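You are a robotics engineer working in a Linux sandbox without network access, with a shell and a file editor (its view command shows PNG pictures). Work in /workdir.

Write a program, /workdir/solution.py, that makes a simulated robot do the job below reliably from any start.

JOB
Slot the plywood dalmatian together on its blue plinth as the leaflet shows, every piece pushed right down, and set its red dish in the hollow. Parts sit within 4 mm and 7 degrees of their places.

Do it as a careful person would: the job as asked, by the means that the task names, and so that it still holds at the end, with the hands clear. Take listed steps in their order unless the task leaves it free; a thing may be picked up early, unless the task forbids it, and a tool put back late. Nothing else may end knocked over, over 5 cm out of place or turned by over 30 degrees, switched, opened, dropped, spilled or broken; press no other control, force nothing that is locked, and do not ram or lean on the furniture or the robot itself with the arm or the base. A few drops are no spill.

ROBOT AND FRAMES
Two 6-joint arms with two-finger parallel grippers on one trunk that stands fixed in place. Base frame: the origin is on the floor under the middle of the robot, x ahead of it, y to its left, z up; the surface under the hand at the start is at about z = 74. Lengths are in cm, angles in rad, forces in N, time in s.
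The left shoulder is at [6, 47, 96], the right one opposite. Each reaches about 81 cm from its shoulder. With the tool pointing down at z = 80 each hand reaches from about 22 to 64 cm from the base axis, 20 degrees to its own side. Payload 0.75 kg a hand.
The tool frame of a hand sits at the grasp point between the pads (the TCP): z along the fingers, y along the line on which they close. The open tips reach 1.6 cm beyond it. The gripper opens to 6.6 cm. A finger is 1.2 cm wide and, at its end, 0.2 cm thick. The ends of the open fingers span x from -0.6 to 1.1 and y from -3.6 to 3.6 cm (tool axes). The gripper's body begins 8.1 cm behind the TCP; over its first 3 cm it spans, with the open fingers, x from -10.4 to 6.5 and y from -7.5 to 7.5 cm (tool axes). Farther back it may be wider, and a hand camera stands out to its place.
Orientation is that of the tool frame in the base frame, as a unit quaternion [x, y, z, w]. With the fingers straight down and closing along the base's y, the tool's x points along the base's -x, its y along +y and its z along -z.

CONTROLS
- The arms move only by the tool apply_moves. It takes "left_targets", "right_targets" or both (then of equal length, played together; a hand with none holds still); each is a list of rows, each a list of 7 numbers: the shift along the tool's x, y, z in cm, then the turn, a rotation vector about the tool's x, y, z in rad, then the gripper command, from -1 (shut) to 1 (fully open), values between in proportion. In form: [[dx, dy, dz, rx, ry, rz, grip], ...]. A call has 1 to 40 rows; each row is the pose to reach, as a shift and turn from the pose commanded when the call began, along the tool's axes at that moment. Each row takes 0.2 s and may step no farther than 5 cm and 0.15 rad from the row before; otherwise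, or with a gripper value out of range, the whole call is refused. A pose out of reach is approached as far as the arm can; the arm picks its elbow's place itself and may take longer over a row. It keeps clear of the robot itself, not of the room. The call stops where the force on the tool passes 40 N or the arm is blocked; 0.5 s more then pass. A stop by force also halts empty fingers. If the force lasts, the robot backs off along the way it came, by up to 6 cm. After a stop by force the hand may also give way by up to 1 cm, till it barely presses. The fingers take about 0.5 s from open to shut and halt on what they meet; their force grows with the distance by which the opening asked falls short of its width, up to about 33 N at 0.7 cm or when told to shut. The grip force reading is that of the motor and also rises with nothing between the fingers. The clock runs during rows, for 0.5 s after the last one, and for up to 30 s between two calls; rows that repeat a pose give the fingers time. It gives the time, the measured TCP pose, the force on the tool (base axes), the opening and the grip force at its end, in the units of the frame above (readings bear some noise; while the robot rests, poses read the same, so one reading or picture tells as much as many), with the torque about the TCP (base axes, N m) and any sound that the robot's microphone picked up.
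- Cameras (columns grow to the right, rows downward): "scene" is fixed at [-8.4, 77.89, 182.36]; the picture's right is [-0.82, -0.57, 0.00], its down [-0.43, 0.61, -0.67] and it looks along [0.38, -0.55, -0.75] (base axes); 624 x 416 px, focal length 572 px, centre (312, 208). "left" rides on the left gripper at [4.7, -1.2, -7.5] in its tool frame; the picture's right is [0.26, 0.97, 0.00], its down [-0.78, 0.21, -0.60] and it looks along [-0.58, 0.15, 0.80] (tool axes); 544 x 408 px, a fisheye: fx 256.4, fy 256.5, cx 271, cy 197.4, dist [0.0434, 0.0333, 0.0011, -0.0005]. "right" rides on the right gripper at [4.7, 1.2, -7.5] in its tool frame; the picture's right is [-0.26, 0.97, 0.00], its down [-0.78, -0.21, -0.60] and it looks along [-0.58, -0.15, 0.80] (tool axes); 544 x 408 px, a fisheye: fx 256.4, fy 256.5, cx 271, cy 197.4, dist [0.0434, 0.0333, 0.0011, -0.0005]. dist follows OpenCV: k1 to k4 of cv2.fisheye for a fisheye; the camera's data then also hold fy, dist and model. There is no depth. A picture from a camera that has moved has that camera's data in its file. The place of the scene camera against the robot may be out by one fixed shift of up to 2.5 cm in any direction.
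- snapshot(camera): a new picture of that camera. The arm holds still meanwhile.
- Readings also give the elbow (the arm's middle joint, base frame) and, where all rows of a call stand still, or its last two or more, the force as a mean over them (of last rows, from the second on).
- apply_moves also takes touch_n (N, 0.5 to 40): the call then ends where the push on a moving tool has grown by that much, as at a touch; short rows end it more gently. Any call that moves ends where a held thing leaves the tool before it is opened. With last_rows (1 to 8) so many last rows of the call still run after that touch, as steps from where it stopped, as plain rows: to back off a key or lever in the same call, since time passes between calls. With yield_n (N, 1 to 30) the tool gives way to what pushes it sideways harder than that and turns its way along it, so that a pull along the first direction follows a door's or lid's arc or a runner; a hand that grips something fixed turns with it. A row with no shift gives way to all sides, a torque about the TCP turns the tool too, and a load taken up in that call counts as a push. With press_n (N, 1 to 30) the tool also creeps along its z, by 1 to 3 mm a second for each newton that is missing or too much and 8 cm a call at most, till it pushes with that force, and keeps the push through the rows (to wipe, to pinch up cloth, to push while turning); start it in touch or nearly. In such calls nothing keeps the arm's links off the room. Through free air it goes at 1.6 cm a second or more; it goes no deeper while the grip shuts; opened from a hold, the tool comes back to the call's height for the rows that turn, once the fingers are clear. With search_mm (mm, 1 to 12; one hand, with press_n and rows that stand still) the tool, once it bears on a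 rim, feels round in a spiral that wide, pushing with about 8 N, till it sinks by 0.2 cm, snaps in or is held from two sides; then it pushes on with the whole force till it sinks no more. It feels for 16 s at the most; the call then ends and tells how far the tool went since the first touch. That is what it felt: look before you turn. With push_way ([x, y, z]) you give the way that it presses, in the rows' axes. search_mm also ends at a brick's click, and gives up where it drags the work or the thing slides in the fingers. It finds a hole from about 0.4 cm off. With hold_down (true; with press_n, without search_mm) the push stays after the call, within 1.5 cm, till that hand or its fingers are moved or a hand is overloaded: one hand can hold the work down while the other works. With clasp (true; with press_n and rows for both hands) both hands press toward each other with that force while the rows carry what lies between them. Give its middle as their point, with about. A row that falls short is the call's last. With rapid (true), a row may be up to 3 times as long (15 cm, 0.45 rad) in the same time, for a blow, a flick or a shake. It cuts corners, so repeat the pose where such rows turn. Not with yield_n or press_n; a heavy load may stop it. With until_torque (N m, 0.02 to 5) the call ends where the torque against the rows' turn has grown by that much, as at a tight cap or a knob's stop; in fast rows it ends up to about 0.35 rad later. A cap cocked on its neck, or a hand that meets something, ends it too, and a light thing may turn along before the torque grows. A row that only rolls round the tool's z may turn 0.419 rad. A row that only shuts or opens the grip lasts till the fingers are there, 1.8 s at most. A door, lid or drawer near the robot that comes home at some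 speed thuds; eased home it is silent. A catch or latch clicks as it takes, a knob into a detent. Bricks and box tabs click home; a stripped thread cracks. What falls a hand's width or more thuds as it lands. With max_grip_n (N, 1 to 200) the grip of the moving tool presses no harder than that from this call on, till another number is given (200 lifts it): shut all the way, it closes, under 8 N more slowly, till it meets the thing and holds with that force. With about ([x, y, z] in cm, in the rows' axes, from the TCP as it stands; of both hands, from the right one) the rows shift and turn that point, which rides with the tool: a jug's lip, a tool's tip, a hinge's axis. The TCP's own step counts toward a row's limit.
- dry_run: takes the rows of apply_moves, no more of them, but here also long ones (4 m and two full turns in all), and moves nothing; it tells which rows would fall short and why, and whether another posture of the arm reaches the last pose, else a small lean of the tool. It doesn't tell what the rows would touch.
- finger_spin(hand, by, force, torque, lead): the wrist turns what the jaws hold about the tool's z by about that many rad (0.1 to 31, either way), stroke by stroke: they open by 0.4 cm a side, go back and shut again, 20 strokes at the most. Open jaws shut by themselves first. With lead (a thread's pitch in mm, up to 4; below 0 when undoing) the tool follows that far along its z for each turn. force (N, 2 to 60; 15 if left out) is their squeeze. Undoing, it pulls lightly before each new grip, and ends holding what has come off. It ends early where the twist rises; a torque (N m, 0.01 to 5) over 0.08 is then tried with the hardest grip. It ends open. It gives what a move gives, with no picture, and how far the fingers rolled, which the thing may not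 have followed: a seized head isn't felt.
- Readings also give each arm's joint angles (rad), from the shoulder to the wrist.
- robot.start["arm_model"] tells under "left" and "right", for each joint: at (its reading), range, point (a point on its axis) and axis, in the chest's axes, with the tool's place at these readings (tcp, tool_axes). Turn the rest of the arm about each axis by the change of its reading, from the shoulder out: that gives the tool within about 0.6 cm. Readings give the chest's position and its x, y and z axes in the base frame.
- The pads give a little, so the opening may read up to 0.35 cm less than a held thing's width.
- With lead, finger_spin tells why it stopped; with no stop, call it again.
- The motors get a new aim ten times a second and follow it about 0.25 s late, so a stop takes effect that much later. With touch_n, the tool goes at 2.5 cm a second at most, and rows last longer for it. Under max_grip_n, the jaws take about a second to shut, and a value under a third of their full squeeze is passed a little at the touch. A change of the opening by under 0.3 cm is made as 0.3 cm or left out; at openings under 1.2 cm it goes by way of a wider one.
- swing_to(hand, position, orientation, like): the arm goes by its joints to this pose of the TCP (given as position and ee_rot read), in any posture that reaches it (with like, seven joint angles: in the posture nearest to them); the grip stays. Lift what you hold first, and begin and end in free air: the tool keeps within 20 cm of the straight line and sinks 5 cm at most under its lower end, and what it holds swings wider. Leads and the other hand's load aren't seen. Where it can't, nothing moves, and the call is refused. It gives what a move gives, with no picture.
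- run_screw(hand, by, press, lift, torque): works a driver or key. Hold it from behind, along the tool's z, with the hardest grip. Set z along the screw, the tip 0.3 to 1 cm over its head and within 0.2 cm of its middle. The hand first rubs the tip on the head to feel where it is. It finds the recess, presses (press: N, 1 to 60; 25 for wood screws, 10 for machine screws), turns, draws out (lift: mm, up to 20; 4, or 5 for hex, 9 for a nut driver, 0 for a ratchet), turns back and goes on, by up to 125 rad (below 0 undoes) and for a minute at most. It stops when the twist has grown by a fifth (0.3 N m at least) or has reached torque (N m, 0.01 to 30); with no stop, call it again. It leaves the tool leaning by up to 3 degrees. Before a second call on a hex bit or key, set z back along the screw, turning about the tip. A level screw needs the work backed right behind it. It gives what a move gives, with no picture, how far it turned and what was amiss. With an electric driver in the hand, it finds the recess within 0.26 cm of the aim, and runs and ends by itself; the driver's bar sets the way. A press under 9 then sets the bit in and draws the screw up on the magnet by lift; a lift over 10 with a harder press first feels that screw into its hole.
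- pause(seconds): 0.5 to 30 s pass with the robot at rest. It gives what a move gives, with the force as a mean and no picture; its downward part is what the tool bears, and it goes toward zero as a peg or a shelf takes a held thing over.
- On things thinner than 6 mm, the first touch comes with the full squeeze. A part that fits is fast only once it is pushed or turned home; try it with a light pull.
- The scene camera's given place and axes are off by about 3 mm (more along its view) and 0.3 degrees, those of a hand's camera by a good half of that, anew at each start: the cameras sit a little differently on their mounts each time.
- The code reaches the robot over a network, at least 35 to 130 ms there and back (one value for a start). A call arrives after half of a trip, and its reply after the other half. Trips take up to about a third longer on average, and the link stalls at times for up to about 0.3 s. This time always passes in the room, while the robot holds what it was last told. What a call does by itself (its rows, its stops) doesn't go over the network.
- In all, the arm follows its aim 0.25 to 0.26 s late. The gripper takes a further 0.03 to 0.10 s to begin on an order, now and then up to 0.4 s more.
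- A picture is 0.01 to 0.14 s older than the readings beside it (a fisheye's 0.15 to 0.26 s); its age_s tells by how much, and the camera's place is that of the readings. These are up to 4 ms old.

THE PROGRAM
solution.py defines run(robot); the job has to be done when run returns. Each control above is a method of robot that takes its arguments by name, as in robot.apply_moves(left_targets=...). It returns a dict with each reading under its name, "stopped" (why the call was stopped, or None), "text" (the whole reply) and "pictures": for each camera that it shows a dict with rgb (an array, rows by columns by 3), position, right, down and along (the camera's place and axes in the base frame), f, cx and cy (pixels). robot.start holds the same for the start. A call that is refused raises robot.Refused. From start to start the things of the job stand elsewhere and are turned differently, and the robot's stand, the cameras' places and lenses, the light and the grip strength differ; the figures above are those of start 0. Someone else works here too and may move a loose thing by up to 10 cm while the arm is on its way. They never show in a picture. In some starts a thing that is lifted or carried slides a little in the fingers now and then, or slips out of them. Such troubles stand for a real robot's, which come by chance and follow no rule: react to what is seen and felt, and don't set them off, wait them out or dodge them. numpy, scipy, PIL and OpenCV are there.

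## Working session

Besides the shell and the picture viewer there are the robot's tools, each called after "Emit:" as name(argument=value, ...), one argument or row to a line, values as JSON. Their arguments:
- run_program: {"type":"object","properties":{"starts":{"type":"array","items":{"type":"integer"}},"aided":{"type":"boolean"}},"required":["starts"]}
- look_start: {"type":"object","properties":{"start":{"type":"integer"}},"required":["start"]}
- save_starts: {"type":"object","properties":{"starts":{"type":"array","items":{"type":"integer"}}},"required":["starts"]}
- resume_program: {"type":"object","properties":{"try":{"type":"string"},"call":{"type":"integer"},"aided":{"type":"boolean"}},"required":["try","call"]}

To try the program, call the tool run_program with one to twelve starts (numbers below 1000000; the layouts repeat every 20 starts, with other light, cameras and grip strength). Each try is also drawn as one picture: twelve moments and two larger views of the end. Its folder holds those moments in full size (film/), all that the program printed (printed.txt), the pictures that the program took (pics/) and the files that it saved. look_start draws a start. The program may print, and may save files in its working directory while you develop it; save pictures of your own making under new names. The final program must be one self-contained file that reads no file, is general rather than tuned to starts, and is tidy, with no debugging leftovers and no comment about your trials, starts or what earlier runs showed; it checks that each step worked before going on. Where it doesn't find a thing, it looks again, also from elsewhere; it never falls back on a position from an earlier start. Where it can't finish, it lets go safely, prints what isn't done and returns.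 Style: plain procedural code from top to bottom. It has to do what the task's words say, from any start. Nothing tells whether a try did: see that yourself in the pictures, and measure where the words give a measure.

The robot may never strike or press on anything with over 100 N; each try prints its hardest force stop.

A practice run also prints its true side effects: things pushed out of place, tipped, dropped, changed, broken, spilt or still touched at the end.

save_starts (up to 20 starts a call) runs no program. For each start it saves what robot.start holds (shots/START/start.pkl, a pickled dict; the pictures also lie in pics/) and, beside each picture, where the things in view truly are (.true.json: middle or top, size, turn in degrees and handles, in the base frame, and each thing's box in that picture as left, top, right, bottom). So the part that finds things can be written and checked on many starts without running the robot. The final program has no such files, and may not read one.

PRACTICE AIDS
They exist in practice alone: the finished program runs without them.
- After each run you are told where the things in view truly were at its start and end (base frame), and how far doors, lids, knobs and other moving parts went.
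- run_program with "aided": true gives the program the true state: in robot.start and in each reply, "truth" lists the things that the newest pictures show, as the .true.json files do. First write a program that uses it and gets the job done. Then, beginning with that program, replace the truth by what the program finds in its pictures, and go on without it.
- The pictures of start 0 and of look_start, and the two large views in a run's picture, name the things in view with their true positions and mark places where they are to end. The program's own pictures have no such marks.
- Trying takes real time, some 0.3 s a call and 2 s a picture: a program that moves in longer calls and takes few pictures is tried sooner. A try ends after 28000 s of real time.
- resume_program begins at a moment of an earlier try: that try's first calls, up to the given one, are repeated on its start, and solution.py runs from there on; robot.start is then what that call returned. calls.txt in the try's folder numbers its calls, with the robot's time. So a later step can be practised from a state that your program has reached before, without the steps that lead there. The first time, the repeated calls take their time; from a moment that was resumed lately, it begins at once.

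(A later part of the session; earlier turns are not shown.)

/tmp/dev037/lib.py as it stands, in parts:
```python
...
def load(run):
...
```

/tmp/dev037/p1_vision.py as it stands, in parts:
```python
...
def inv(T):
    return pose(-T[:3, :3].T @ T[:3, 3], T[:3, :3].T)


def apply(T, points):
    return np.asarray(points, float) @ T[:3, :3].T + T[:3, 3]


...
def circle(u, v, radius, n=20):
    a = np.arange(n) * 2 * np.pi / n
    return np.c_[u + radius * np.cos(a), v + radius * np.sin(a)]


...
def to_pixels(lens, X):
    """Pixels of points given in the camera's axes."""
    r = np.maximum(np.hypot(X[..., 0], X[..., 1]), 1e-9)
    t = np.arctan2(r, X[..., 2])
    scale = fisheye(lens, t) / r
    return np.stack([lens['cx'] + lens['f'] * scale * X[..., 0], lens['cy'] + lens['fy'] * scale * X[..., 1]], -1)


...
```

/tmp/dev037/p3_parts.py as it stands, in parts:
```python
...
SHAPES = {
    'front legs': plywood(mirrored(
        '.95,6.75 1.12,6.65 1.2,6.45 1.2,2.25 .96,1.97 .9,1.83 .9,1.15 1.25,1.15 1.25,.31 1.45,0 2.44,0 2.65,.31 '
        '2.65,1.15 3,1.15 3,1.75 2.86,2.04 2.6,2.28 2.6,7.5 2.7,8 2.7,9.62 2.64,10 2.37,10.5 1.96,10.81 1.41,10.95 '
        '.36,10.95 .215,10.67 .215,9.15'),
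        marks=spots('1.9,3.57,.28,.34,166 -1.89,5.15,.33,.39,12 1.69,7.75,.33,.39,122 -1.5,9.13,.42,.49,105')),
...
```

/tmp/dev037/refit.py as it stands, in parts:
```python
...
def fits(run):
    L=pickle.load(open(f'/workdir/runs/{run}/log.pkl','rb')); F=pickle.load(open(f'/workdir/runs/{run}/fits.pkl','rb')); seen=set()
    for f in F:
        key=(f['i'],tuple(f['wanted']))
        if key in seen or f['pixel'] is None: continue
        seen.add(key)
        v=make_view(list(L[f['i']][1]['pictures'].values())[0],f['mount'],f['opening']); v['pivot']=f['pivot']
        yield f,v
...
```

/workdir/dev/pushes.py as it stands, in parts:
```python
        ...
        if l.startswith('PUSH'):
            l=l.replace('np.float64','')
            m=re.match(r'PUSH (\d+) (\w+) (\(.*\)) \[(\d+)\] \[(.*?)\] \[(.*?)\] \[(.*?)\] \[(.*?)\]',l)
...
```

```bash
cd /workdir; cat /tmp/sl.py; cat /tmp/hv.py; python3 /tmp/hz.py 038_start142 4 392 396 403 416; cat dev/off.py
```

```text
# collects held views with true pose relative to the camera
exec(open('/workdir/dev/off.py').read())
import os,re
TN={'front legs':'front legs','hind legs':'hind legs','backbone':'backbone','large rib':'large rib','small rib':'small rib','collar':'red collar','rump':'rump','tail':'dog tail','head':'dog head','bone':'plywood bone','ears':'black ears'}
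out=[]
for d in sorted(glob.glob('/workdir/runs/028_start*')+glob.glob('/workdir/runs/037_start*')+glob.glob('/workdir/runs/026_start*')):
    if not os.path.exists(d+'/fits.pkl'): continue
    L=pickle.load(open(d+'/log.pkl','rb')); F=pickle.load(open(d+'/fits.pkl','rb'))
    byi={}
    for f in F: byi.setdefault(f['i'],[]).append(f)
    grasped=None; episode=0; last=-1; P=None
    for i in sorted(byi):
        fs=byi[i]; f=fs[0]; hand=f['hand']
        held=len(f['wanted'])==1 and not f['sigma'].any() and len(f['loose'])==1 and f['opening']<0.6 and f['bodies'][f['wanted'][0]][0] in TN
        if not held: continue
        k=f['wanted'][0]; kind=f['bodies'][k][0]
        if any(L[j][1].get(hand+'_gripper_width',0)>1 for j in range(max(last,0),i) if L[j][0]=='apply_moves') or grasped is None or grasped[0]!=kind:
            grasped=(kind,inv(f['camera'])@f['bodies'][k][1]); episode+=1; first=i
        last=i
        reg=[g for g in fs if g['sigma'].any() and g['bodies'][g['wanted'][0]][0]=='plinth']
        item=dict(run=os.path.basename(d),i=i,episode=episode,kind=kind,hand=hand,grasped=f['mount']@grasped[1],before=f['mount']@inv(f['camera'])@f['bodies'][k][1],f={x:f[x] for x in ('camera','bodies','mount','opening')},k=k,pic=L[i][1]['pictures'][hand])
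        tr=L[i][1].get('truth',[]); Ps=[t for t in tr if 'plinth' in t['name']]
        if reg and Ps:
            g=reg[-1]; cam=inv(g['bodies'][g['wanted'][0]][1])@g['out']; P=Ps[0]
            TP=pose(P['centre'],turn('z',P['yaw'])); tool=TP@cam@inv(f['mount'])
            sh=SHAPES[kind]; mid=(sh['low']+sh['high'])/2; pred=apply(tool@item['grasped'],mid)
            c=[t for t in tr if t['name']==TN[kind]]
            if c and g['hits'].sum()>0.7*g['count'].sum() and P['tilt']==0:
                t=min(c,key=lambda t:np.linalg.norm(pred-t['centre']))
                item.update(tool=tool,centre=np.array(t['centre']),tilt=t['tilt'],yaw=t['yaw'],truth=t)
        p=item['pic']; X=apply(inv(f['mount'])@item['before'],SHAPES[kind]['points']); px=to_pixels(p,X[X[:,2]>0.5])
        x0,y0=np.maximum(px.min(0)-35,0).astype(int); x1,y1=(px.max(0)+35).astype(int)
        item['crop']=(x0,y0,p['rgb'][y0:min(y1,260),x0:x1].copy()); item['pic']={a:v for a,v in p.items() if a!='rgb'}
        out.append(item)
    print(d[-12:],len(out),flush=True)
pickle.dump(out,open('/tmp/held2.pkl','wb'))
import pickle,sys,numpy as np
np.set_printoptions(precision=2,suppress=True,linewidth=200)
R,n=pickle.load(open(sys.argv[1],'rb'))
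for j,(key,kind,a) in enumerate(R):
    if a.ndim<2 or len(a)<2: continue
    b=a[1:5]
    if np.abs(b[:,1]).max()>0.24 or np.abs(b[:,2]).max()>0.3 or np.abs(b[:,3]).max()>3:
        print('S' if j<n else ' ',key[0][:3],key[0][9:],kind,int(a[0,0]),' | '.join(f"{r[1]:.2f} {r[2]:.2f} {r[3]:.0f} ({r[4]:.2f} {r[5]:.2f} {r[6]:.0f}) {r[7]:.2f}/{int(r[8])}" for r in a[1:4]))
import pickle,time,json,glob,sys
from PIL import Image
for f in ('p0_head','p1_vision','p2_arm','p3_parts','p4_motion','p5_world','p6_plan','p7_push'):
    try: exec(open(f'/workdir/dev/{f}.py').read())
    except FileNotFoundError: pass
_s=open('/workdir/dev/lib.py').read(); exec(_s[_s.index('np.set_print'):_s.index("exec(open('/workdir/dev/p2")])
class Replay:
    def __init__(s,run):
        s.L=pickle.load(open(f'/workdir/runs/{run}/log.pkl','rb')); s.start=s.L[0][1]; s.i=0
    def next(s):
        while s.i+1<len(s.L):
            s.i+=1; t,r,c=s.L[s.i]
            if 'left_position' in r: note_readings(r)
            if t.startswith('snap'): return take_view(s,list(r['pictures'])[0])
    def snapshot(s,camera): return s.L[s.i][1]
```

```bash
cd /workdir; cat dev/p1_vision.py
```

```text
# ---------------------------------------------------------------- geometry

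def turn(axis, degrees):
    return Rot.from_euler(axis, degrees, degrees=True).as_matrix()


def pose(position=(0, 0, 0), rotation=np.eye(3)):
    T = np.eye(4)
    T[:3, :3], T[:3, 3] = rotation, position
    return T


def inv(T):
    return pose(-T[:3, :3].T @ T[:3, 3], T[:3, :3].T)


def apply(T, points):
    return np.asarray(points, float) @ T[:3, :3].T + T[:3, 3]


def nudge(d):
    """The pose of a shift d[:3] and a rotation vector d[3:]."""
    return pose(d[:3], Rot.from_rotvec(d[3:]).as_matrix())


def gap(A, B):
    """Shift and rotation vector from pose A to pose B, in A's axes."""
    D = inv(A) @ B
    return np.r_[D[:3, 3], Rot.from_matrix(D[:3, :3]).as_rotvec()]


def unit(v):
    return v / np.maximum(np.linalg.norm(v, axis=-1, keepdims=True), 1e-9)


def spread(cm, degrees):
    return np.r_[np.ones(3) * cm, np.radians(np.ones(3) * degrees)]


# ---------------------------------------------------------------- shapes

COLOURS = {
    'unknown': (90, 90, 90), 'mat': (66, 107, 93), 'blue': (100, 158, 225), 'blue side': (42, 82, 122),
    'blue slot': (42, 72, 110), 'hollow': (78, 125, 185), 'wood': (208, 165, 117), 'wood side': (112, 80, 45),
    'white': (128, 124, 120), 'cut': (95, 64, 46), 'spot': (31, 29, 28), 'red': (148, 34, 28), 'stud': (130, 104, 42),
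    'black': (35, 29, 25), 'tan': (114, 88, 53), 'dish rim': (235, 70, 63), 'dish': (135, 25, 24)}
LABEL = {name: k for k, name in enumerate(COLOURS)}
TONE_AXES = np.array([(1, 1, 1), (1, 0, -1), (1, -2, 1)]).T / np.sqrt([3, 2, 6]) * (0.75, 1.5, 1.5)
SHARPNESS = (0.68, 0.35, 0.39)


def tone(rgb):
    """Brightness and two hues on a log scale. Brightness, which shadows change, counts less."""
    return (np.log(rgb + 25.0) @ TONE_AXES).astype(np.float32)


LOG_COLOURS = tone(np.array(list(COLOURS.values())))


def circle(u, v, radius, n=20):
    a = np.arange(n) * 2 * np.pi / n
    return np.c_[u + radius * np.cos(a), v + radius * np.sin(a)]


def rectangle(u, v, width, height):
    return np.array([(-1, -1), (1, -1), (1, 1), (-1, 1)]) * (width / 2, height / 2) + (u, v)


def along_outline(outline, step):
    """Points spaced along a closed outline, with its direction at each."""
    points, ways = [], []
    for a, b in zip(outline, np.roll(outline, -1, 0)):
        n = max(1, round(np.linalg.norm(b - a) / step))
        points += [a + (b - a) * (k + 0.5) / n for k in range(n)]
        ways += [unit(b - a)] * n
    return np.array(points), np.array(ways)


def make_shape(outline, thick, face, side, marks=(), step=0.15, faces=2):
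    """A slab: an outline in (u, v), thick along w, with coloured marks. A symmetric one looks alike from behind."""
    outline = np.array(outline, float)
    low, high = outline.min(0), outline.max(0)
    flip = -1 if np.allclose(np.sort(outline[:, 0]), np.sort(-outline[:, 0])) else 1
    cell = 0.02
    chart = np.zeros(np.ceil((high - low)[::-1] / cell).astype(int) + 2, np.uint8)
    points, ways = [], []
    for line, label, pitch in [(outline, face, step)] + [(m, name, min(step, 0.2)) for m, name in marks]:
        inside = chart > 0
        cv2.fillPoly(chart, [np.round((line - low) / cell * 8).astype(np.int32)], LABEL[label], shift=3)
        if line is not outline:
            chart[~inside] = 0
        p, t = along_outline(line, pitch)
        for w, sense in [(thick / 2, 1), (-thick / 2, flip)][:faces]:
            points.append(np.c_[p * (sense, 1), np.full(len(p), w)])
            ways.append(np.c_[t * (sense, 1), np.zeros(len(p))])
    return {'outline': outline, 'low': np.r_[low, -thick / 2], 'high': np.r_[high, thick / 2], 'cell': cell,
            'chart': chart, 'flip': flip, 'side': LABEL[side], 'points': np.concatenate(points),
            'ways': np.concatenate(ways)}


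def cast(origin, rays, bodies):
    """Distance, colour label and body number of what each ray meets first."""
    far = np.minimum((TABLE_Z - origin[2]) / np.minimum(rays[:, 2], -1e-6), 500)
    x = origin[0] + far * rays[:, 0]
    label = LABEL['mat'] * ((far < 500) & (x > WORLD['front'] + 0.7) & (x < WORLD['back']))
    owner = np.full(len(rays), -1)
    slabs = [(number, slab, T @ pose((0, 0, w))) for number, (shape, T) in enumerate(bodies)
             for slab, w in [(shape, 0)] + shape.get('feet', [])]
    for number, shape, T in slabs:
        o, d = apply(inv(T), origin), rays @ T[:3, :3]
        d = np.where(np.abs(d) < 1e-9, 1e-9, d)
        a, b = (shape['low'] - o) / d, (shape['high'] - o) / d
        first, last = np.minimum(a, b), np.maximum(a, b)
        k = np.nonzero((first.max(1) < last.min(1)) & (last.min(1) > 0) & (first.max(1) < far))[0]
        if not len(k):
            continue
        d, t0, t1 = d[k], first[k, 2], last[k, 2]
        on_face = (o[:2] + t0[:, None] * d[:, :2]) * (shape['flip'] if o[2] < 0 else 1, 1)
        cell = np.round((on_face - shape['low'][:2]) / shape['cell'])
        within = (cell >= 0).all(1) & (cell < shape['chart'].shape[::-1]).all(1) & (t0 > 0)
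        cell = np.where(within[:, None], cell, 0).astype(int)
        met = np.where(within, shape['chart'][cell[:, 1], cell[:, 0]], 0)
        t = np.where(met > 0, t0, np.inf)
        m = np.nonzero(met == 0)[0]
        if len(m):
            start = shape['outline'] - o[:2]
            edge = np.roll(start, -1, 0) - start
            cross = d[m, :1] * edge[:, 1] - d[m, 1:2] * edge[:, 0] + 1e-12
            s = (start[:, 0] * edge[:, 1] - start[:, 1] * edge[:, 0]) / cross
            f = (start[:, 0] * d[m, 1:2] - start[:, 1] * d[m, :1]) / cross
            good = (f >= 0) & (f <= 1) & (s > np.maximum(t0[m, None], 0)) & (s < t1[m, None])
            t[m], met[m] = np.where(good, s, np.inf).min(1), shape['side']
        nearer = t < far[k]
        k = k[nearer]
        far[k], label[k], owner[k] = t[nearer], met[nearer], number
    return far, label, owner


# ---------------------------------------------------------------- cameras

def fisheye(lens, angle):
    """How far from the picture's centre, in focal lengths, a ray at this angle lands."""
    return angle * np.polyval(np.r_[lens['dist'][::-1], 1], np.minimum(angle * angle, 2.5))


def to_pixels(lens, X):
    """Pixels of points given in the camera's axes."""
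    r = np.maximum(np.hypot(X[..., 0], X[..., 1]), 1e-9)
    t = np.arctan2(r, X[..., 2])
    scale = fisheye(lens, t) / r
    return np.stack([lens['cx'] + lens['f'] * scale * X[..., 0], lens['cy'] + lens['fy'] * scale * X[..., 1]], -1)


def to_rays(lens, pixels):
    """Unit rays in the camera's axes through these pixels."""
    q = (pixels - (lens['cx'], lens['cy'])) / (lens['f'], lens['fy'])
    r = np.maximum(np.linalg.norm(q, axis=-1), 1e-9)
    angles = np.linspace(0, 1.5, 600)
    t = np.interp(r, fisheye(lens, angles), angles)
    return np.concatenate([q * (np.sin(t) / r)[..., None], np.cos(t)[..., None]], -1)


def camera_pose(picture):
    axes = np.array([picture['right'], picture['down'], picture['along']], float).T
    return pose(picture['position'], Rot.from_matrix(axes).as_matrix())


FINGER_HULLS = [
    np.array([(0.85, 0, 1.7), (0.85, 0.2, 1.7), (0.05, 0, 1.7), (0.05, 0.2, 1.7), (2.1, 0.2, -3.5), (2.1, 2.0, -3.5),
              (-2.7, 0.4, -5.5), (-2.7, 2.5, -5.5)]),
    np.array([(x, y, z) for x, z in [(2.6, -5.7), (2.75, -4.7), (2.2, -3.75), (1.2, -3.4), (-2.7, -5.5), (-2.7, -8)]
              for y in (0.2, 2.7)] + [(1.6, 0.2, -8), (1.6, 3.6, -8)])]


def free_pixels(picture, mount, opening):
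    """Where the picture shows the room: not its rim, nor the hand's own fingers."""
    v, u = np.indices(picture['rgb'].shape[:2])
    free = (np.hypot(u - picture['cx'], v - picture['cy']) < 288) & (v > 3) & (v < 376) & (u > 3) & (u < u.max() - 3)
    fingers = np.zeros(free.shape, np.uint8)
    for side in (-1, 1):
        for hull in FINGER_HULLS:
            P = apply(inv(mount), hull * (1, side, 1) + (0, side * opening / 2, 0))
            P = ((P[:, None] + P[None]) / 2).reshape(-1, 3)
            cv2.fillConvexPoly(fingers, cv2.convexHull(to_pixels(picture, P).astype(np.int32)), 1)
    return free & (cv2.dilate(fingers, np.ones((11, 11), np.uint8)) == 0)


# ---------------------------------------------------------------- fitting shapes to a picture

def read_at(image, pixels):
    p = pixels.astype(np.float32)
    return cv2.remap(image, p[..., 0], p[..., 1], cv2.INTER_LINEAR, borderMode=cv2.BORDER_REPLICATE)


def edge_points(shape, T, eye):
    """A body's edge points, in its own axes and in the room, and their directions. Some depend on the eye's place."""
    u, v = (shape['outline'] - apply(inv(T), eye)[:2]).T
    facing = u * np.roll(v, -1) > v * np.roll(u, -1)
    across = [(*corner, w * shape['high'][2]) for corner in shape['outline'][facing != np.roll(facing, 1)]
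              for w in (-0.6, -0.2, 0.2, 0.6)]
    points = np.r_[shape['points'], np.reshape(across, (-1, 3))]
    return points, apply(T, points), np.r_[shape['ways'], np.tile((0, 0, 1), (len(across), 1))] @ T[:3, :3].T


def seen_edges(view, camera, bodies, wanted):
    """The edge points of the wanted bodies that the camera should see, with the step in colour across each."""
    lens, back = view['picture'], inv(camera)
    parts = [edge_points(*bodies[k], camera[:3, 3]) for k in wanted]
    local, world, way = (np.concatenate(column) for column in zip(*parts))
    owner = np.repeat(wanted, [len(part[0]) for part in parts])
    pixel = to_pixels(lens, apply(back, world))
    tangent = (to_pixels(lens, apply(back, world + 0.01 * way)) - pixel) * 100
    at = np.clip(np.round(pixel).astype(int), 0, np.array(view['free'].shape[::-1]) - 1)
    k = np.nonzero(view['free'][at[:, 1], at[:, 0]])[0]
    sight = world[k] - camera[:3, 3]
    k = k[cast(camera[:3, 3], unit(sight), bodies)[0] > np.linalg.norm(sight, axis=1) - 0.06]
    heading = (np.arctan2(tangent[k, 1], tangent[k, 0]) // 0.8).astype(int) + 4
    k = k[np.unique(((at[k, 0] // 2) * 1000 + at[k, 1] // 2) * 10 + heading, return_index=True)[1]]
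    normal = unit(tangent[k])[:, ::-1] * (1, -1)
    across = pixel[k, None] + normal[:, None] * np.array([-1.3, 1.3, -2.8, 2.8])[:, None]
    rays = to_rays(lens, across.reshape(-1, 2)) @ camera[:3, :3].T
    label = cast(camera[:3, 3], rays, bodies)[1].reshape(-1, 4)
    sides = LOG_COLOURS[label[:, :2]]
    step = (sides[:, 1] - sides[:, 0]) * SHARPNESS
    size = np.linalg.norm(step, axis=1)
    scatter = np.square([0.33, 0.085, 0.05]) + (step * (0.25, 0.45, 0.45)) ** 2
    scatter += (np.abs(sides).max(1) * (0, 0.13, 0.13)) ** 2
    worth = np.minimum(size / 0.36, 1) ** 2 * 0.4 ** (label[:, :2] != label[:, 2:]).sum(1)
    edges = {'local': local[k], 'owner': owner[k], 'normal': normal, 'step': step, 'scatter': scatter, 'worth': worth}
    return {key: values[(size > 0.14) & (label > 0).all(1)] for key, values in edges.items()}


def edge_motion(view, camera, bodies, edges, loose):
    """Pixels of the edge points, and how they move as the camera and each loose body are nudged."""
    X = np.zeros((len(edges['owner']), 3))
    J = np.zeros((len(X), 3, 6 + 6 * len(loose)))
    for k in np.unique(edges['owner']):
        m = edges['owner'] == k
        X[m] = apply(inv(camera) @ bodies[k][1], edges['local'][m])
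    for column, (frame, members) in enumerate([(view['pivot'], None)] + loose):
        m = np.ones(len(X), bool) if members is None else np.isin(edges['owner'], members)
        F = frame if members is None else inv(camera) @ frame
        block = np.zeros((m.sum(), 3, 6))
        block[:, :, :3] = F[:3, :3]
        block[:, :, 3:] = np.cross(F[:3, :3].T[None], (X[m] - F[:3, 3])[:, None]).transpose(0, 2, 1)
        J[m, :, 6 * column:6 * column + 6] = -block if members is None else block
    pixel = to_pixels(view['picture'], X)
    D = np.stack([(to_pixels(view['picture'], X + 1e-3 * e) - pixel) * 1e3 for e in np.eye(3)], -1)
    return pixel, D @ J


def muted(step):
    """A step in colour with its brightness capped, as a face in the light may be far brighter than usual."""
    return np.concatenate([0.8 * np.tanh(step[..., :1] / 0.8), step[..., 1:]], -1)


def match_edges(view, pixel, edges, reach):
    """How far along its normal each edge point finds its edge in the picture, and how clear that edge is."""
    s = np.arange(-np.ceil(reach) - 2, np.ceil(reach) + 2.1, 0.5)
    normal = edges['normal']
    line = pixel[:, None] + normal[:, None] * s[:, None]
    side = normal[:, None, ::-1] * (0.8, -0.8)
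    profile = (read_at(view['log'], line + side) + read_at(view['log'], line - side)) / 2
    change = profile[:, 4:] - profile[:, :-4]
    s = s[2:-2]
    glare = (change - edges['step'][:, None])[..., :1] * (0, 0.2, 0.07)
    unlike = ((muted(change) - muted(edges['step'][:, None])) ** 2 / (edges['scatter'][:, None] + glare ** 2)).sum(2)
    size = np.linalg.norm(change, axis=2)
    clear = np.clip(size / 0.12 - 0.4, 0, 1) * np.minimum(3 * np.exp(-unlike / 2), 1)
    clear *= read_at(view['free'].astype(np.float32), line[:, 2:-2]) > 0.5
    peak = (size[:, 1:-1] >= size[:, :-2]) & (size[:, 1:-1] > size[:, 2:])
    score = peak * (clear * np.tanh(size / 0.3) * np.exp(-0.5 * (s / (0.8 * reach)) ** 2))[:, 1:-1]
    k, n = score.argmax(1) + 1, np.arange(len(pixel))
    a, b, c = size[n, k - 1], size[n, k], size[n, k + 1]
    shift = s[k] + 0.25 * np.clip((a - c) / np.minimum(a - 2 * b + c, -1e-6), -1, 1)
    shift += BLOOM * change[n, k, 0] * np.abs(change[n, k, 0])
    return shift, clear[n, k] * (score.max(1) > 0)


def coarse_search(view, pixel, motion, edges, sigma):
    """The nudge within about sigma that lays the edge points best on edges of the picture."""
    rng = np.random.default_rng(0)
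    k = rng.permutation(len(pixel))[:350]
    pixel, motion = pixel[k], motion[k]
    template = (edges['normal'][k, :, None] * unit(edges['step'][k])[:, None]).reshape(-1, 6).astype(np.float32)
    size = np.linalg.norm(edges['step'][k], axis=1)
    mean, root = np.zeros(len(sigma)), np.diag(sigma)
    rows, columns = view['free'].shape
    for _ in range(9):
        wobble = np.sqrt(np.mean(np.sum((motion @ root) ** 2, axis=(1, 2))))
        if wobble < 1.2:
            break
        blur = float(np.clip(wobble / 5, 1.0, 5.0))
        soft = cv2.GaussianBlur(view['log'], (0, 0), blur)
        slope = np.concatenate([np.gradient(soft, axis=1), np.gradient(soft, axis=0)], 2) * (2.5 * blur + 1)
        slope *= view['free'][..., None]
        tries = mean + rng.standard_normal((1200, len(sigma))) @ root.T
        at = np.round(pixel + np.einsum('nij,kj->kni', motion, tries)).astype(int)
        found = slope[np.clip(at[..., 1], 0, rows - 1), np.clip(at[..., 0], 0, columns - 1)]
        score = np.tanh(np.einsum('knc,nc->kn', found, template) / (1.1 * size)).mean(1)
        score -= 0.002 * ((tries / sigma) ** 2).sum(1)
        best = tries[np.argsort(-score)[:30]]
        mean = best[:10].mean(0)
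        root = np.linalg.cholesky(0.8 * np.cov(best.T) + 0.15 * root @ root.T)
    return mean


def fit(view, camera, camera_sigma, bodies, wanted, loose=(), search=True):
    """Moves the camera and the loose groups of bodies until the wanted bodies' edges lie on the picture's.

    bodies: (shape, pose) pairs. loose: (frame, body numbers, sigma) for each group that may be off as one.
    Gives the camera, the bodies, each body's count of edge points and of those found, and the remaining doubt.
    """
    sigma = np.concatenate([camera_sigma] + [group[2] for group in loose]) + 1e-6
    x = np.zeros(len(sigma))

    def placed():
        moved, frames = list(bodies), []
        for n, (frame, members, _) in reversed(list(enumerate(loose))):
            shift = frame @ nudge(x[6 * n + 6:6 * n + 12]) @ inv(frame)
            frames = [(shift @ f if set(m) <= set(members) else f, m) for f, m in frames]
            frames.insert(0, (shift @ frame, members))
            for k in members:
                moved[k] = (moved[k][0], shift @ moved[k][1])
        return camera @ view['pivot'] @ nudge(x[:6]) @ inv(view['pivot']), moved, frames

    result = {'camera': camera, 'bodies': list(bodies), 'doubt': np.diag(sigma ** 2), 'hits': np.zeros(len(bodies)),
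              'count': np.zeros(len(bodies))}
    for stage, reach in enumerate([0] * search + [6, 4, 3, 2.5, 2, 2, 1.5, 1.5]):
        now, moved, frames = placed()
        if stage in (0, 1, 3, 6):
            edges = seen_edges(view, now, moved, wanted)
        if len(edges['owner']) < 12:
            return result
        pixel, motion = edge_motion(view, now, moved, edges, frames)
        if reach == 0:
            x += coarse_search(view, pixel, motion, edges, sigma)
            continue
        shift, clear = match_edges(view, pixel, edges, reach)
        A = np.einsum('ni,nij->nj', edges['normal'], motion)
        step = np.zeros(len(x))
        for _ in range(4):
            weight = clear / (1 + ((shift - A @ step) / (0.25 * reach)) ** 2) ** 2 / EDGE_NOISE ** 2
            H = A.T @ (A * weight[:, None]) + np.diag(sigma ** -2)
            step = np.linalg.solve(H, A.T @ (weight * shift) - x / sigma ** 2)
        x += step
    now, moved, _ = placed()
    hit = (clear > 0.3) & (np.abs(shift - A @ step) < 1.1)
    count = np.bincount(edges['owner'], edges['worth'], len(bodies))
    result.update(pixel=pixel, hit=hit)  # DEBUG
    return dict(result, camera=now, bodies=moved, count=count, doubt=np.linalg.inv(H),
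                hits=np.bincount(edges['owner'], hit * edges['worth'], len(bodies)))


def make_view(picture, mount, opening):
    smooth = cv2.GaussianBlur(picture['rgb'].astype(np.float32), (0, 0), 0.5)
    return {'picture': picture, 'log': tone(smooth), 'free': free_pixels(picture, mount, opening), 'pivot': inv(mount)}
```

View /tmp/x.png

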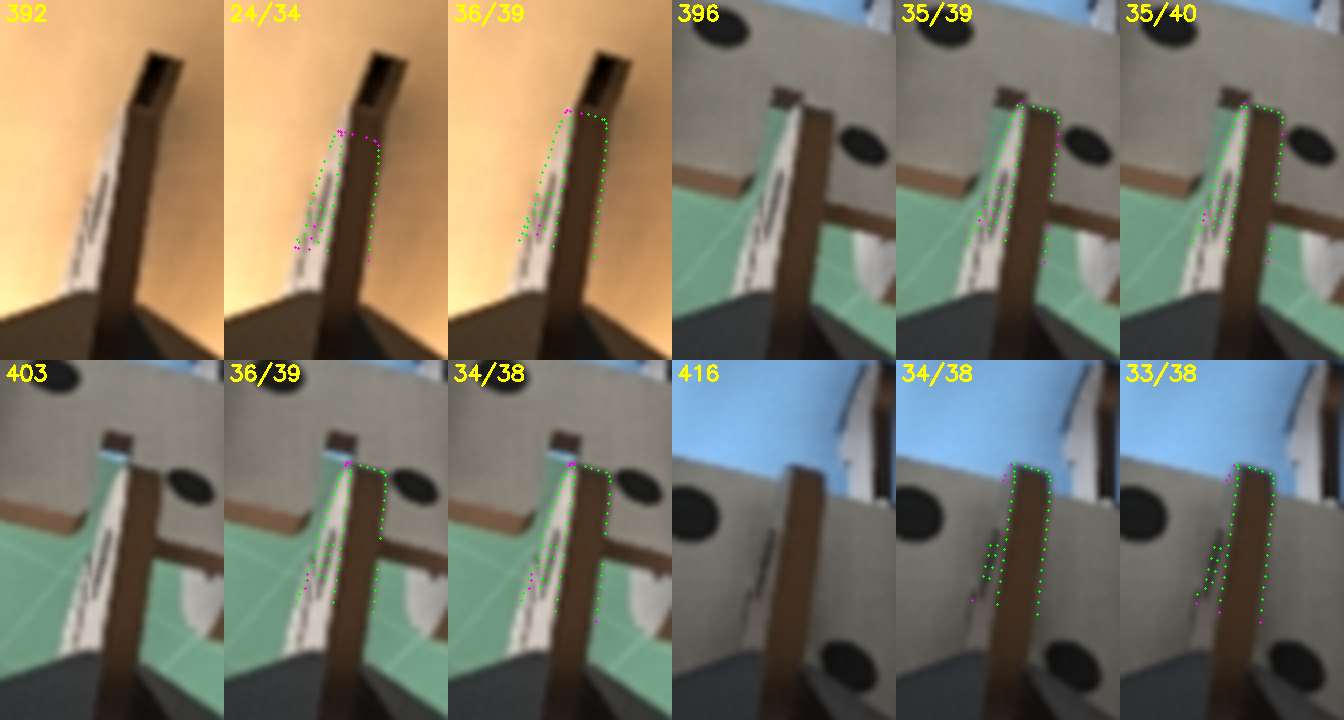

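```bash
cd /workdir; awk '/##### head/,0' runs/038_start133/debug.txt | sed 's/np.float64//g' | cut -c1-200 | head -90; cat /tmp/tr.py; python3 /tmp/tr.py 038_start133 520 562 backbone collar head | head -50
```

```text
##### head 533
===== head (20, 9.9, array([1.36, 5.4 , 0.  ])) 1037.00 534
rack #535 [318/341] 0.92 False
at grip [ 0.16 -0.09 -0.01 -0.52  0.09 -0.32]
opening 0.36
  held #539 [109/127] 0 0.86 [ 0.08 -0.01 -0.02  0.14 -0.18  0.36]
  held #541 [106/123] 0 0.86 [ 0.06 -0.01 -0.04  0.21 -0.11  0.13]
  dog #541 [490/618] [[ 0.05  0.03 -0.  ]] [[ 0.12 -0.11  4.61]] [0.82]
  held #543 [110/125] 0 0.88 [ 0.03 -0.01 -0.04  0.24 -0.07 -0.05]
   refit dish 0.39 1 0.58 [ 0.05 -0.01 -0.03  0.15  0.4  -0.  ]
   refit dish 0.39 3 0.69 [ 0.08  0.07 -0.19 -0.73 -0.98  0.  ]
   refit collar 0.67 1 0.71 [-0.01 -0.02 -0.03  0.21  0.33  0.49]
   refit collar 0.67 3 0.87 [-0.09 -0.52 -0.28 -0.73  0.67 -1.17]
  dog #543 [443/574] [[0.05 0.02 0.  ]] [[0.09 0.05 3.  ]] [0.67]
settled 2.95 [[0.04 0.03 3.  ]] 544
down 2.33 [[-0.01  0.02  2.25]] [0.2, 0.1, 2.0]
down 1.70 [[-0.08 -0.01  1.56]] [1.4, 2.3, 1.2]
  held #546 [109/122] 0 0.89 [ 0.07 -0.02 -0.04  0.55 -0.07  0.22]
   refit collar 0.66 1 0.73 [-0.06 -0.1  -0.09  0.19  0.75 -0.66]
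   refit collar 0.66 3 0.90 [-0.05 -0.38 -0.25 -0.7   1.22 -1.2 ]
  AMISS collar #546 0.90 [-0.05  0.   -0.35  0.01  0.91 -1.33]
  dog #546 [402/519] [[ 0.35 -0.01 -0.38]] [[0.   0.02 1.61]] [0.9]
settled 1.70 [[-0.09 -0.01  1.72]] 548
down 0.85 [[-0.    0.06  0.95]] [0.3, -0.1, 2.0]
down 0.00 [[0.02 0.06 0.23]] [-0.3, -0.3, 4.0]
press [[0.17 0.21 0.21]] [0.2, 1.4, 10.3]
  held #551 [108/132] 0.02 0.80 [ 0.03  0.01  0.    0.05 -0.2   0.  ]
   refit backbone 0.29 1 0.54 [ 0.01  0.04  0.02 -0.77 -0.82 -0.23]
   refit backbone 0.29 3 0.51 [ 0.08  0.35  0.11 -3.32 -0.44 -1.88]
  AMISS backbone #551 0.29 43.25
   refit collar 0.56 1 0.75 [-0.05 -0.22 -0.11 -0.48 -1.17 -0.63]
  AMISS collar #551 0.75 [-0.13  0.   -0.42 -0.73 -0.2  -1.57]
  dog #551 [311/440] [[ 0.46  0.06 -0.22]] [[ 0.47  0.09 -0.18]] [0.75]
relaxed [[-0.02 -0.12 -0.09]] [-1.7, -6.0, -0.4]
##### backbone 555
placed #557 [770/904] 0.88 [ 0.11 -0.14  0.02  0.27 -0.05  0.25]
##### collar 557
   refit collar 0.41 1 0.37 [ 0.01  0.02  0.01 -0.03 -0.   -0.05]
   refit collar 0.41 3 0.36 [ 0.02  0.02  0.01 -0.04  0.03 -0.04]
placed #559 [1349/1555] 0.41 [-0.08  0.18 -0.48 -1.43 -0.45 -2.17]
   refit collar 0.27 1 0.25 [ 0.01  0.02  0.01 -0.02  0.04 -0.09]
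   refit collar 0.27 3 0.42 [ 0.11  0.01  0.4  -3.06  1.04  0.57]
  AMISS collar #561 0.27 75.76
placed #561 [1234/1446] 0.27 [-0.11  0.08 -0.46 -0.9   0.42 -1.57]
   refit collar 0.11 1 0.08 [ 0.02  0.05 -0.03  0.09 -0.11 -0.18]
   refit collar 0.11 3 0.13 [ 0.04  0.09 -0.06  0.29 -0.28 -0.21]
placed #563 [1227/1419] 0.11 [-0.11  0.18 -0.49 -0.86 -0.35 -1.64]
   refit collar 0.05 1 0.07 [ 0.01  0.02  0.01 -0.09  0.04 -0.08]
   refit collar 0.05 3 0.37 [ 0.06 -0.16  0.35 -3.    1.32  1.43]
  AMISS collar #565 0.05 68.42
placed #565 [1351/1542] 0.05 [-0.11  0.1  -0.41 -0.79 -0.16 -1.79]
   refit collar 0.42 1 0.43 [ 0.01  0.01  0.01 -0.06 -0.   -0.01]
   refit collar 0.42 3 0.45 [ 0.01  0.01  0.01 -0.09  0.01 -0.02]
placed #566 [1353/1523] 0.42 [ 0.03  0.13  0.01 -0.29  0.11 -0.2 ]
   refit collar 0.46 1 0.44 [ 0.01  0.01  0.    0.02 -0.05 -0.  ]
   refit collar 0.46 3 0.45 [ 0.02  0.02  0.01  0.02 -0.04 -0.  ]
placed #568 [1199/1370] 0.46 [ 0.05  0.04 -0.01 -0.1  -0.08  0.07]
   refit collar 0.30 1 0.30 [ 0.01  0.03 -0.01  0.08 -0.04 -0.13]
   refit collar 0.30 3 0.28 [ 0.01  0.04 -0.02  0.14 -0.08 -0.15]
  AMISS collar #570 0.30 51.04
placed #570 [1299/1478] 0.30 [-0.01  0.21 -0.07 -0.21  0.21 -0.13]
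   refit collar 0.38 1 0.39 [ 0.01  0.01  0.01 -0.04  0.02 -0.03]
   refit collar 0.38 3 0.39 [ 0.01  0.01  0.01 -0.06  0.03 -0.04]
placed #572 [1359/1531] 0.38 [ 0.01  0.08  0.03 -0.03 -0.   -0.26]
   refit collar 0.10 1 0.09 [-0.   -0.    0.    0.02 -0.01  0.  ]
   refit collar 0.10 3 0.58 [-0.27  0.07 -0.03  6.33  1.56  0.39]
  AMISS collar #574 0.10 107.59
rack #574 [198/297] 0.10 False
   refit collar 0.04 1 0.04 [ 0.01  0.   -0.   -0.01  0.01 -0.01]
   refit collar 0.04 3 0.05 [ 0.02  0.01 -0.02 -0.03  0.03  0.06]
  AMISS collar #576 0.04 141.37
rack #576 [209/346] 0.04 False
   refit collar 0.03 1 0.03 [ 0.    0.    0.    0.02  0.01 -0.  ]
   refit collar 0.03 3 0.04 [-0.07 -0.01 -0.08 -0.07  0.24 -0.02]
  AMISS collar #578 0.03 118.61
rack #578 [157/275] 0.03 False
   refit collar 0.13 1 0.13 [ 0.   -0.   -0.    0.07  0.01 -0.  ]
   refit collar 0.13 3 0.56 [-0.11  0.01 -0.01  5.95  1.    0.19]
  AMISS collar #580 0.13 103.03
rack #580 [206/296] 0.13 False
FAILED collar None False
DONE ['collar', 'head', 'bone', 'ears'] 1133.50
# tr.py RUN first last names... : truth in plinth axes
import pickle,numpy as np,sys
run,a,b=sys.argv[1],int(sys.argv[2]),int(sys.argv[3])
L=pickle.load(open(f'/workdir/runs/{run}/log.pkl','rb'))
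P=None
for i,(t,r,c) in enumerate(L):
    tr=r.get('truth',[])
    for x in tr:
        if 'plinth' in x['name']: P=x
    if a<=i<=b and t=='apply_moves':
        y=np.radians(P['yaw']); R=np.array([[np.cos(y),np.sin(y)],[-np.sin(y),np.cos(y)]])
        s=f"{i} P{P['centre']} y{P['yaw']:.0f} t{P['tilt']} "
        for n in sys.argv[4:]:
            for x in tr:
                if x['name'].endswith(n):
                    uv=R@(np.array(x['centre'][:2])-P['centre'][:2])
                    if np.abs(uv[1])<7 and np.abs(uv[0])<16: s+=f"| {n[:4]} {uv[0]:.2f} {uv[1]:+.2f} {x['centre'][2]} y{(x['yaw']-P['yaw']+45)%90-45:.0f} t{x['tilt']} "
        print(s, *[r[h+'_force'] for h in ('left','right') if r[h+'_gripper_width']<5])
520 P[33.5, -1.9, 75.4] y2 t0 | back -0.40 +0.01 86.0 y0 t0 | coll -8.81 +0.01 89.1 y1 t0  [1.0, 0.2, 1.1] [1.2, 1.2, 2.6]
522 P[33.5, -1.9, 75.4] y2 t0 | back -0.40 +0.01 86.0 y0 t0 | coll -8.81 +0.01 89.1 y1 t0  [1.9, -1.3, 0.1] [1.0, 0.2, 2.9]
523 P[33.5, -1.9, 75.4] y2 t0 | back -0.40 +0.01 86.0 y0 t0 | coll -8.81 +0.01 89.1 y1 t0  [1.0, -0.5, 0.1] [-0.1, 1.9, 2.4]
524 P[33.5, -1.9, 75.4] y2 t0 | back -0.40 +0.01 86.0 y0 t0 | coll -8.81 +0.01 89.1 y1 t0  [1.4, -0.3, 0.2] [1.1, 1.2, 1.6]
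526 P[33.5, -1.9, 75.4] y2 t0 | back -0.30 +0.01 86.0 y0 t0 | coll -8.71 +0.00 89.1 y1 t0  [0.8, -0.9, -0.6] [0.1, 1.6, 2.0]
527 P[33.5, -1.9, 75.4] y2 t0 | back -0.10 +0.00 86.0 y0 t0 | coll -8.51 -0.10 89.2 y1 t0  [0.2, 0.2, -0.3] [1.0, 2.3, 4.7]
528 P[33.5, -1.9, 75.4] y2 t0 | back -0.20 +0.01 86.2 y1 t2 | coll -8.51 -0.10 89.7 y1 t2  [1.3, -1.3, -0.1] [3.1, 2.8, 5.1]
530 P[33.5, -1.9, 75.4] y2 t0 | back -0.30 +0.01 86.0 y0 t0 | coll -8.71 +0.00 89.2 y1 t1  [0.7, -0.2, -0.5] [-4.4, -7.4, 0.5]
531 P[33.5, -1.9, 75.4] y2 t0 | back -0.40 +0.01 86.0 y0 t0 | coll -8.81 +0.01 89.1 y1 t0  [0.3, 0.1, -0.4] [-3.0, -5.5, -1.9]
532 P[33.5, -1.9, 75.4] y2 t0 | back -0.40 +0.01 86.0 y0 t0 | coll -8.81 +0.01 89.1 y1 t0  [0.3, -0.1, 0.7] [0.0, 0.3, -2.9]
534 P[33.5, -1.9, 75.4] y2 t0 | back -0.40 +0.01 86.0 y0 t0 | coll -8.81 +0.01 89.1 y1 t0  [-0.3, -0.6, 0.8] [0.5, 0.9, 2.1]
536 P[33.5, -1.9, 75.4] y2 t0 | back -0.40 +0.01 86.0 y0 t0 | coll -8.81 +0.01 89.1 y1 t0  [0.7, -0.2, 0.2] [1.3, 0.6, 2.2]
537 P[33.5, -1.9, 75.4] y2 t0 | back -0.40 +0.01 86.0 y0 t0 | coll -8.81 +0.01 89.1 y1 t0  [0.1, -0.4, -0.1] [-0.3, -0.6, 4.7]
538 P[33.5, -1.9, 75.4] y2 t0 | back -0.40 +0.01 86.0 y0 t0 | coll -8.81 +0.01 89.1 y1 t0  [0.4, 0.0, 0.5] [-0.2, -0.6, -3.7]
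540 P[33.5, -1.9, 75.4] y2 t0 | back -0.40 +0.01 86.0 y0 t0 | coll -8.81 +0.01 89.1 y1 t0 | head -10.71 -0.23 97.2 y0 t1  [1.4, -0.3, -0.6] [0.5, 0.4, 1.6]
542 P[33.5, -1.9, 75.4] y2 t0 | back -0.40 +0.01 86.0 y0 t0 | coll -8.81 +0.01 89.1 y1 t0 | head -10.81 -0.12 95.6 y0 t0  [0.0, 0.0, -0.3] [1.0, 0.2, 1.7]
544 P[33.5, -1.9, 75.4] y2 t0 | back -0.40 +0.01 86.0 y0 t0 | coll -8.81 +0.01 89.1 y1 t0 | head -10.81 -0.12 94.9 y0 t0  [0.0, -0.5, 0.5] [0.2, 0.1, 2.0]
545 P[33.5, -1.9, 75.4] y2 t0 | back -0.40 +0.01 86.0 y0 t0 | coll -8.71 -0.10 89.2 y1 t2 | head -10.91 -0.12 94.2 y1 t0  [0.5, -0.2, -0.1] [1.4, 2.3, 1.2]
547 P[33.5, -1.9, 75.4] y2 t0 | back -0.40 +0.01 86.0 y0 t0 | coll -8.71 +0.00 89.1 y0 t0 | head -10.71 -0.23 93.9 y1 t0  [0.8, -0.7, 0.2] [0.6, 0.7, 1.7]
548 P[33.5, -1.9, 75.4] y2 t0 | back -0.30 +0.01 86.0 y0 t0 | coll -8.71 -0.10 89.1 y0 t1 | head -10.61 -0.13 93.2 y1 t0  [1.2, -1.0, -0.7] [0.3, -0.1, 2.0]
549 P[33.5, -1.9, 75.4] y2 t0 | back -0.30 +0.01 86.0 y0 t0 | coll -8.71 -0.10 89.1 y1 t2 | head -10.51 -0.13 92.4 y1 t0  [-0.3, 0.1, 0.4] [-0.3, -0.3, 4.0]
550 P[33.5, -1.9, 75.4] y2 t0 | back -0.10 +0.00 86.0 y-1 t1 | coll -8.50 +0.10 89.1 y0 t2 | head -10.40 +0.06 92.4 y1 t0  [-0.1, -0.2, -0.8] [0.2, 1.4, 10.3]
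552 P[33.5, -1.9, 75.4] y2 t0 | back -0.20 +0.01 86.0 y0 t0 | coll -8.61 -0.10 89.2 y0 t3 | head -10.41 -0.14 92.5 y0 t0  [1.1, -0.4, -0.1] [-0.8, -6.1, -0.4]
553 P[33.5, -1.9, 75.4] y2 t0 | back -0.20 +0.01 86.0 y0 t0 | coll -8.61 -0.10 89.2 y0 t3 | head -10.41 -0.14 92.5 y0 t0  [0.2, 0.4, -0.2] [-1.7, -6.0, -0.4]
554 P[33.5, -1.9, 75.4] y2 t0 | back -0.40 +0.01 86.0 y0 t0 | coll -8.71 -0.10 89.2 y0 t3 | head -10.61 -0.13 92.5 y1 t0  [-0.3, -0.8, -0.3] [0.1, 0.0, 0.5]
555 P[33.5, -1.9, 75.4] y2 t0 | back -0.40 +0.01 86.0 y0 t0 | coll -8.71 -0.10 89.2 y0 t3 | head -10.61 -0.13 92.5 y1 t0  [0.4, 0.0, 0.2] [-0.3, -0.1, -3.3]
556 P[33.5, -1.9, 75.4] y2 t0 | back -0.40 +0.01 86.0 y0 t0 | coll -8.71 -0.10 89.2 y0 t3 | head -10.61 -0.13 92.5 y1 t0  [1.1, -0.2, 0.0] [1.1, 1.1, 2.1]
558 P[33.5, -1.9, 75.4] y2 t0 | back -0.40 +0.01 86.0 y0 t0 | coll -8.71 -0.10 89.2 y0 t3 | head -10.61 -0.13 92.5 y1 t0  [0.2, 0.0, 0.5] [0.0, 0.8, 2.3]
560 P[33.5, -1.9, 75.4] y2 t0 | back -0.40 +0.01 86.0 y0 t0 | coll -8.71 -0.10 89.2 y0 t3 | head -10.61 -0.13 92.5 y1 t0  [0.6, -0.6, -0.2] [2.5, 5.1, 0.1]
562 P[33.5, -1.9, 75.4] y2 t0 | back -0.40 +0.01 86.0 y0 t0 | coll -8.71 -0.10 89.2 y0 t3 | head -10.61 -0.13 92.5 y1 t0  [-0.2, -0.1, 0.3] [-2.1, -3.9, -0.5]
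```

```bash
cd /workdir; cat dev/show.py; H=408 python3 dev/show.py 038_start133 1 543 546 559 561 565 570
```

```text
# usage: show.py RUN ZOOM idx...
import sys,os
if os.path.exists('/tmp/x.png'): os.remove('/tmp/x.png')
exec(open('/workdir/dev/off.py').read())
run=sys.argv[1]; L=pickle.load(open(f'/workdir/runs/{run}/log.pkl','rb')); F=pickle.load(open(f'/workdir/runs/{run}/fits.pkl','rb'))
ims=[]; z=float(sys.argv[2])
for a in sys.argv[3:]:
    i=int(a); g={}
    for f in F:
        if f['i']==i and f['pixel'] is not None:
            g[tuple(f['wanted'])]=f; print(i,f['search'],' '.join(f"{f['bodies'][k][0][:7]} {int(f['hits'][k])}/{int(f['count'][k])}" for k in f['wanted']))
    res={k:np.concatenate([f[k] for f in g.values()]) for k in ('pixel','hit')} if g else {}
    im=overlay({'picture':list(L[i][1]['pictures'].values())[0]},res,z,rot=False,crop=(0,0,544,int(os.environ.get('H',300)))); cv2.putText(im,a,(5,20),0,.7,(255,255,0),2); ims.append(im)
montage(ims,min(len(ims),2 if len(ims)<=4 else 3))
543 False head 110/125
543 False head 108/125
543 False head 117/129
543 False head 73/127
543 True head 111/125
543 False plinth 136/137 hind le 0/0 front l 58/68 rump 0/0 large r 59/71 small r 0/0 large r 39/46 large r 13/14 small r 0/0 backbon 49/86 tail 0/0 collar 69/102 dish 18/47
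543 True dish 29/50
543 True dish 31/45
543 True collar 73/103
543 True collar 98/113
546 False head 109/122
546 False head 111/123
546 False head 108/124
546 False head 69/125
546 False plinth 126/129 hind le 0/0 front l 61/72 rump 0/0 large r 44/54 small r 0/0 large r 17/25 large r 2/3 small r 0/0 backbon 38/66 tail 0/0 collar 76/114 dish 36/52
546 True collar 85/117
546 True collar 104/117
559 False plinth 40/44 hind le 134/154 front l 45/66 rump 59/64 large r 137/143 small r 96/103 large r 156/166 large r 141/148 small r 95/98 backbon 173/209 head 192/224 tail 47/61 collar 28/69 dish 0/0
559 True collar 27/74 head 194/224
559 True collar 26/74 head 194/224
561 False plinth 38/42 hind le 122/132 front l 59/72 rump 36/49 large r 149/158 small r 84/89 large r 136/144 large r 113/126 small r 75/82 backbon 134/164 head 228/257 tail 35/50 collar 20/75 dish 0/0
561 True collar 19/78 head 233/260
561 True collar 33/80 head 182/248
565 False plinth 36/41 hind le 134/149 front l 44/55 rump 58/64 large r 139/141 small r 92/98 large r 167/171 large r 148/154 small r 93/96 backbon 177/216 head 203/225 tail 51/60 collar 3/68 dish 0/0
565 True collar 4/66 head 197/223
565 True collar 25/68 head 151/222
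570 False plinth 63/70 hind le 123/147 front l 36/44 rump 107/115 large r 68/77 small r 101/108 large r 101/110 large r 141/146 small r 101/107 backbon 225/255 head 158/181 tail 54/61 collar 15/51 dish 0/0
570 True collar 16/53 head 154/180
570 True collar 15/54 head 155/180
```

View /tmp/x.png

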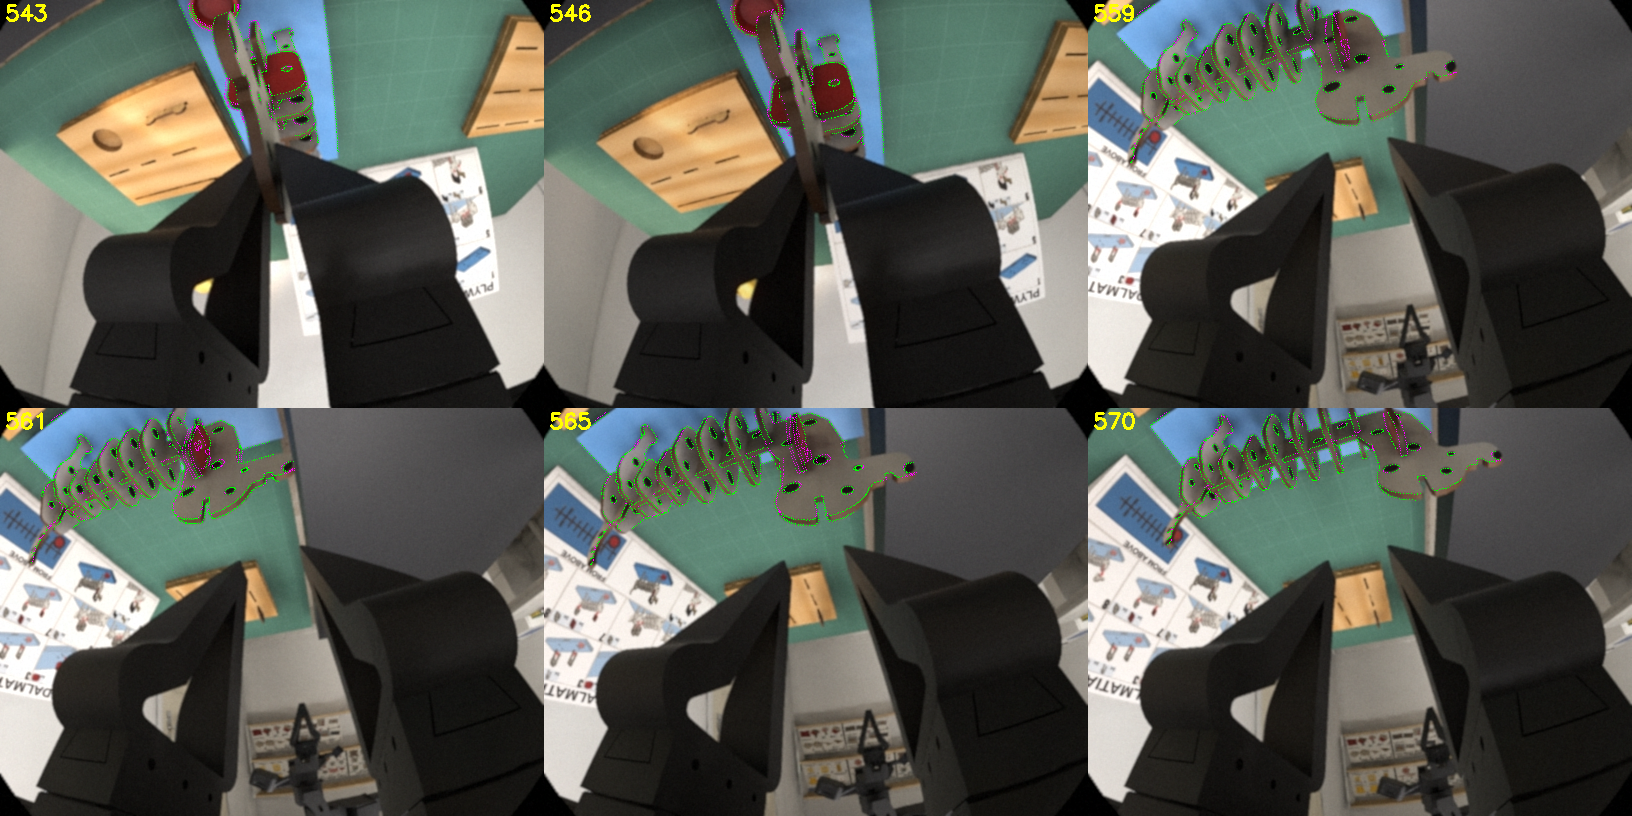

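```bash
cd /workdir; cat > /tmp/zz.py <<'EOF'
# zz.py RUN name zoom idx... : raw crop and overlay round a piece
import sys,os
exec(open('/workdir/dev/off.py').read())
run=sys.argv[1]; name=sys.argv[2]; L=pickle.load(open(f'/workdir/runs/{run}/log.pkl','rb')); F=pickle.load(open(f'/workdir/runs/{run}/fits.pkl','rb'))
z=int(sys.argv[3]); rows=[]; R=int(os.environ.get('R',45))
for a in sys.argv[4:]:
    i=int(a); pic=list(L[i][1]['pictures'].values())[0]; rgb=np.pad(pic['rgb'],((R,R),(R,R),(0,0)))
    f=[f for f in F if f['i']==i and f['pixel'] is not None and f['sigma'].any()][-1]
    T=[T for n,T in f['bodies'] if n==name][0]; sh=SHAPES[name]
    c=to_pixels(pic,apply(inv(f['out'])@T,(sh['low']+sh['high'])/2)); x0,y0=int(np.clip(c[0],0,544))-R,int(np.clip(c[1],0,408))-R
    base=cv2.resize(rgb[y0+R:y0+3*R,x0+R:x0+3*R],None,fx=z,fy=z,interpolation=cv2.INTER_CUBIC); im=base.copy(); cv2.putText(base,a,(5,20),0,.7,(255,255,0),2)
    for p,h in zip(f['pixel'],f['hit']): cv2.circle(im,(int((p[0]-x0+.5)*z),int((p[1]-y0+.5)*z)),1,(0,255,0) if h else (255,0,255),-1)
    rows.append(np.hstack([base,im]))
if len(rows)%2: rows.append(rows[0]*0)
Image.fromarray(np.vstack([np.hstack(rows[k:k+2]) for k in range(0,len(rows),2)])).save('/tmp/x.png')
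EOF
python3 /tmp/zz.py 038_start133 collar 4 566 568 570 543
```

```text
(no output)
```

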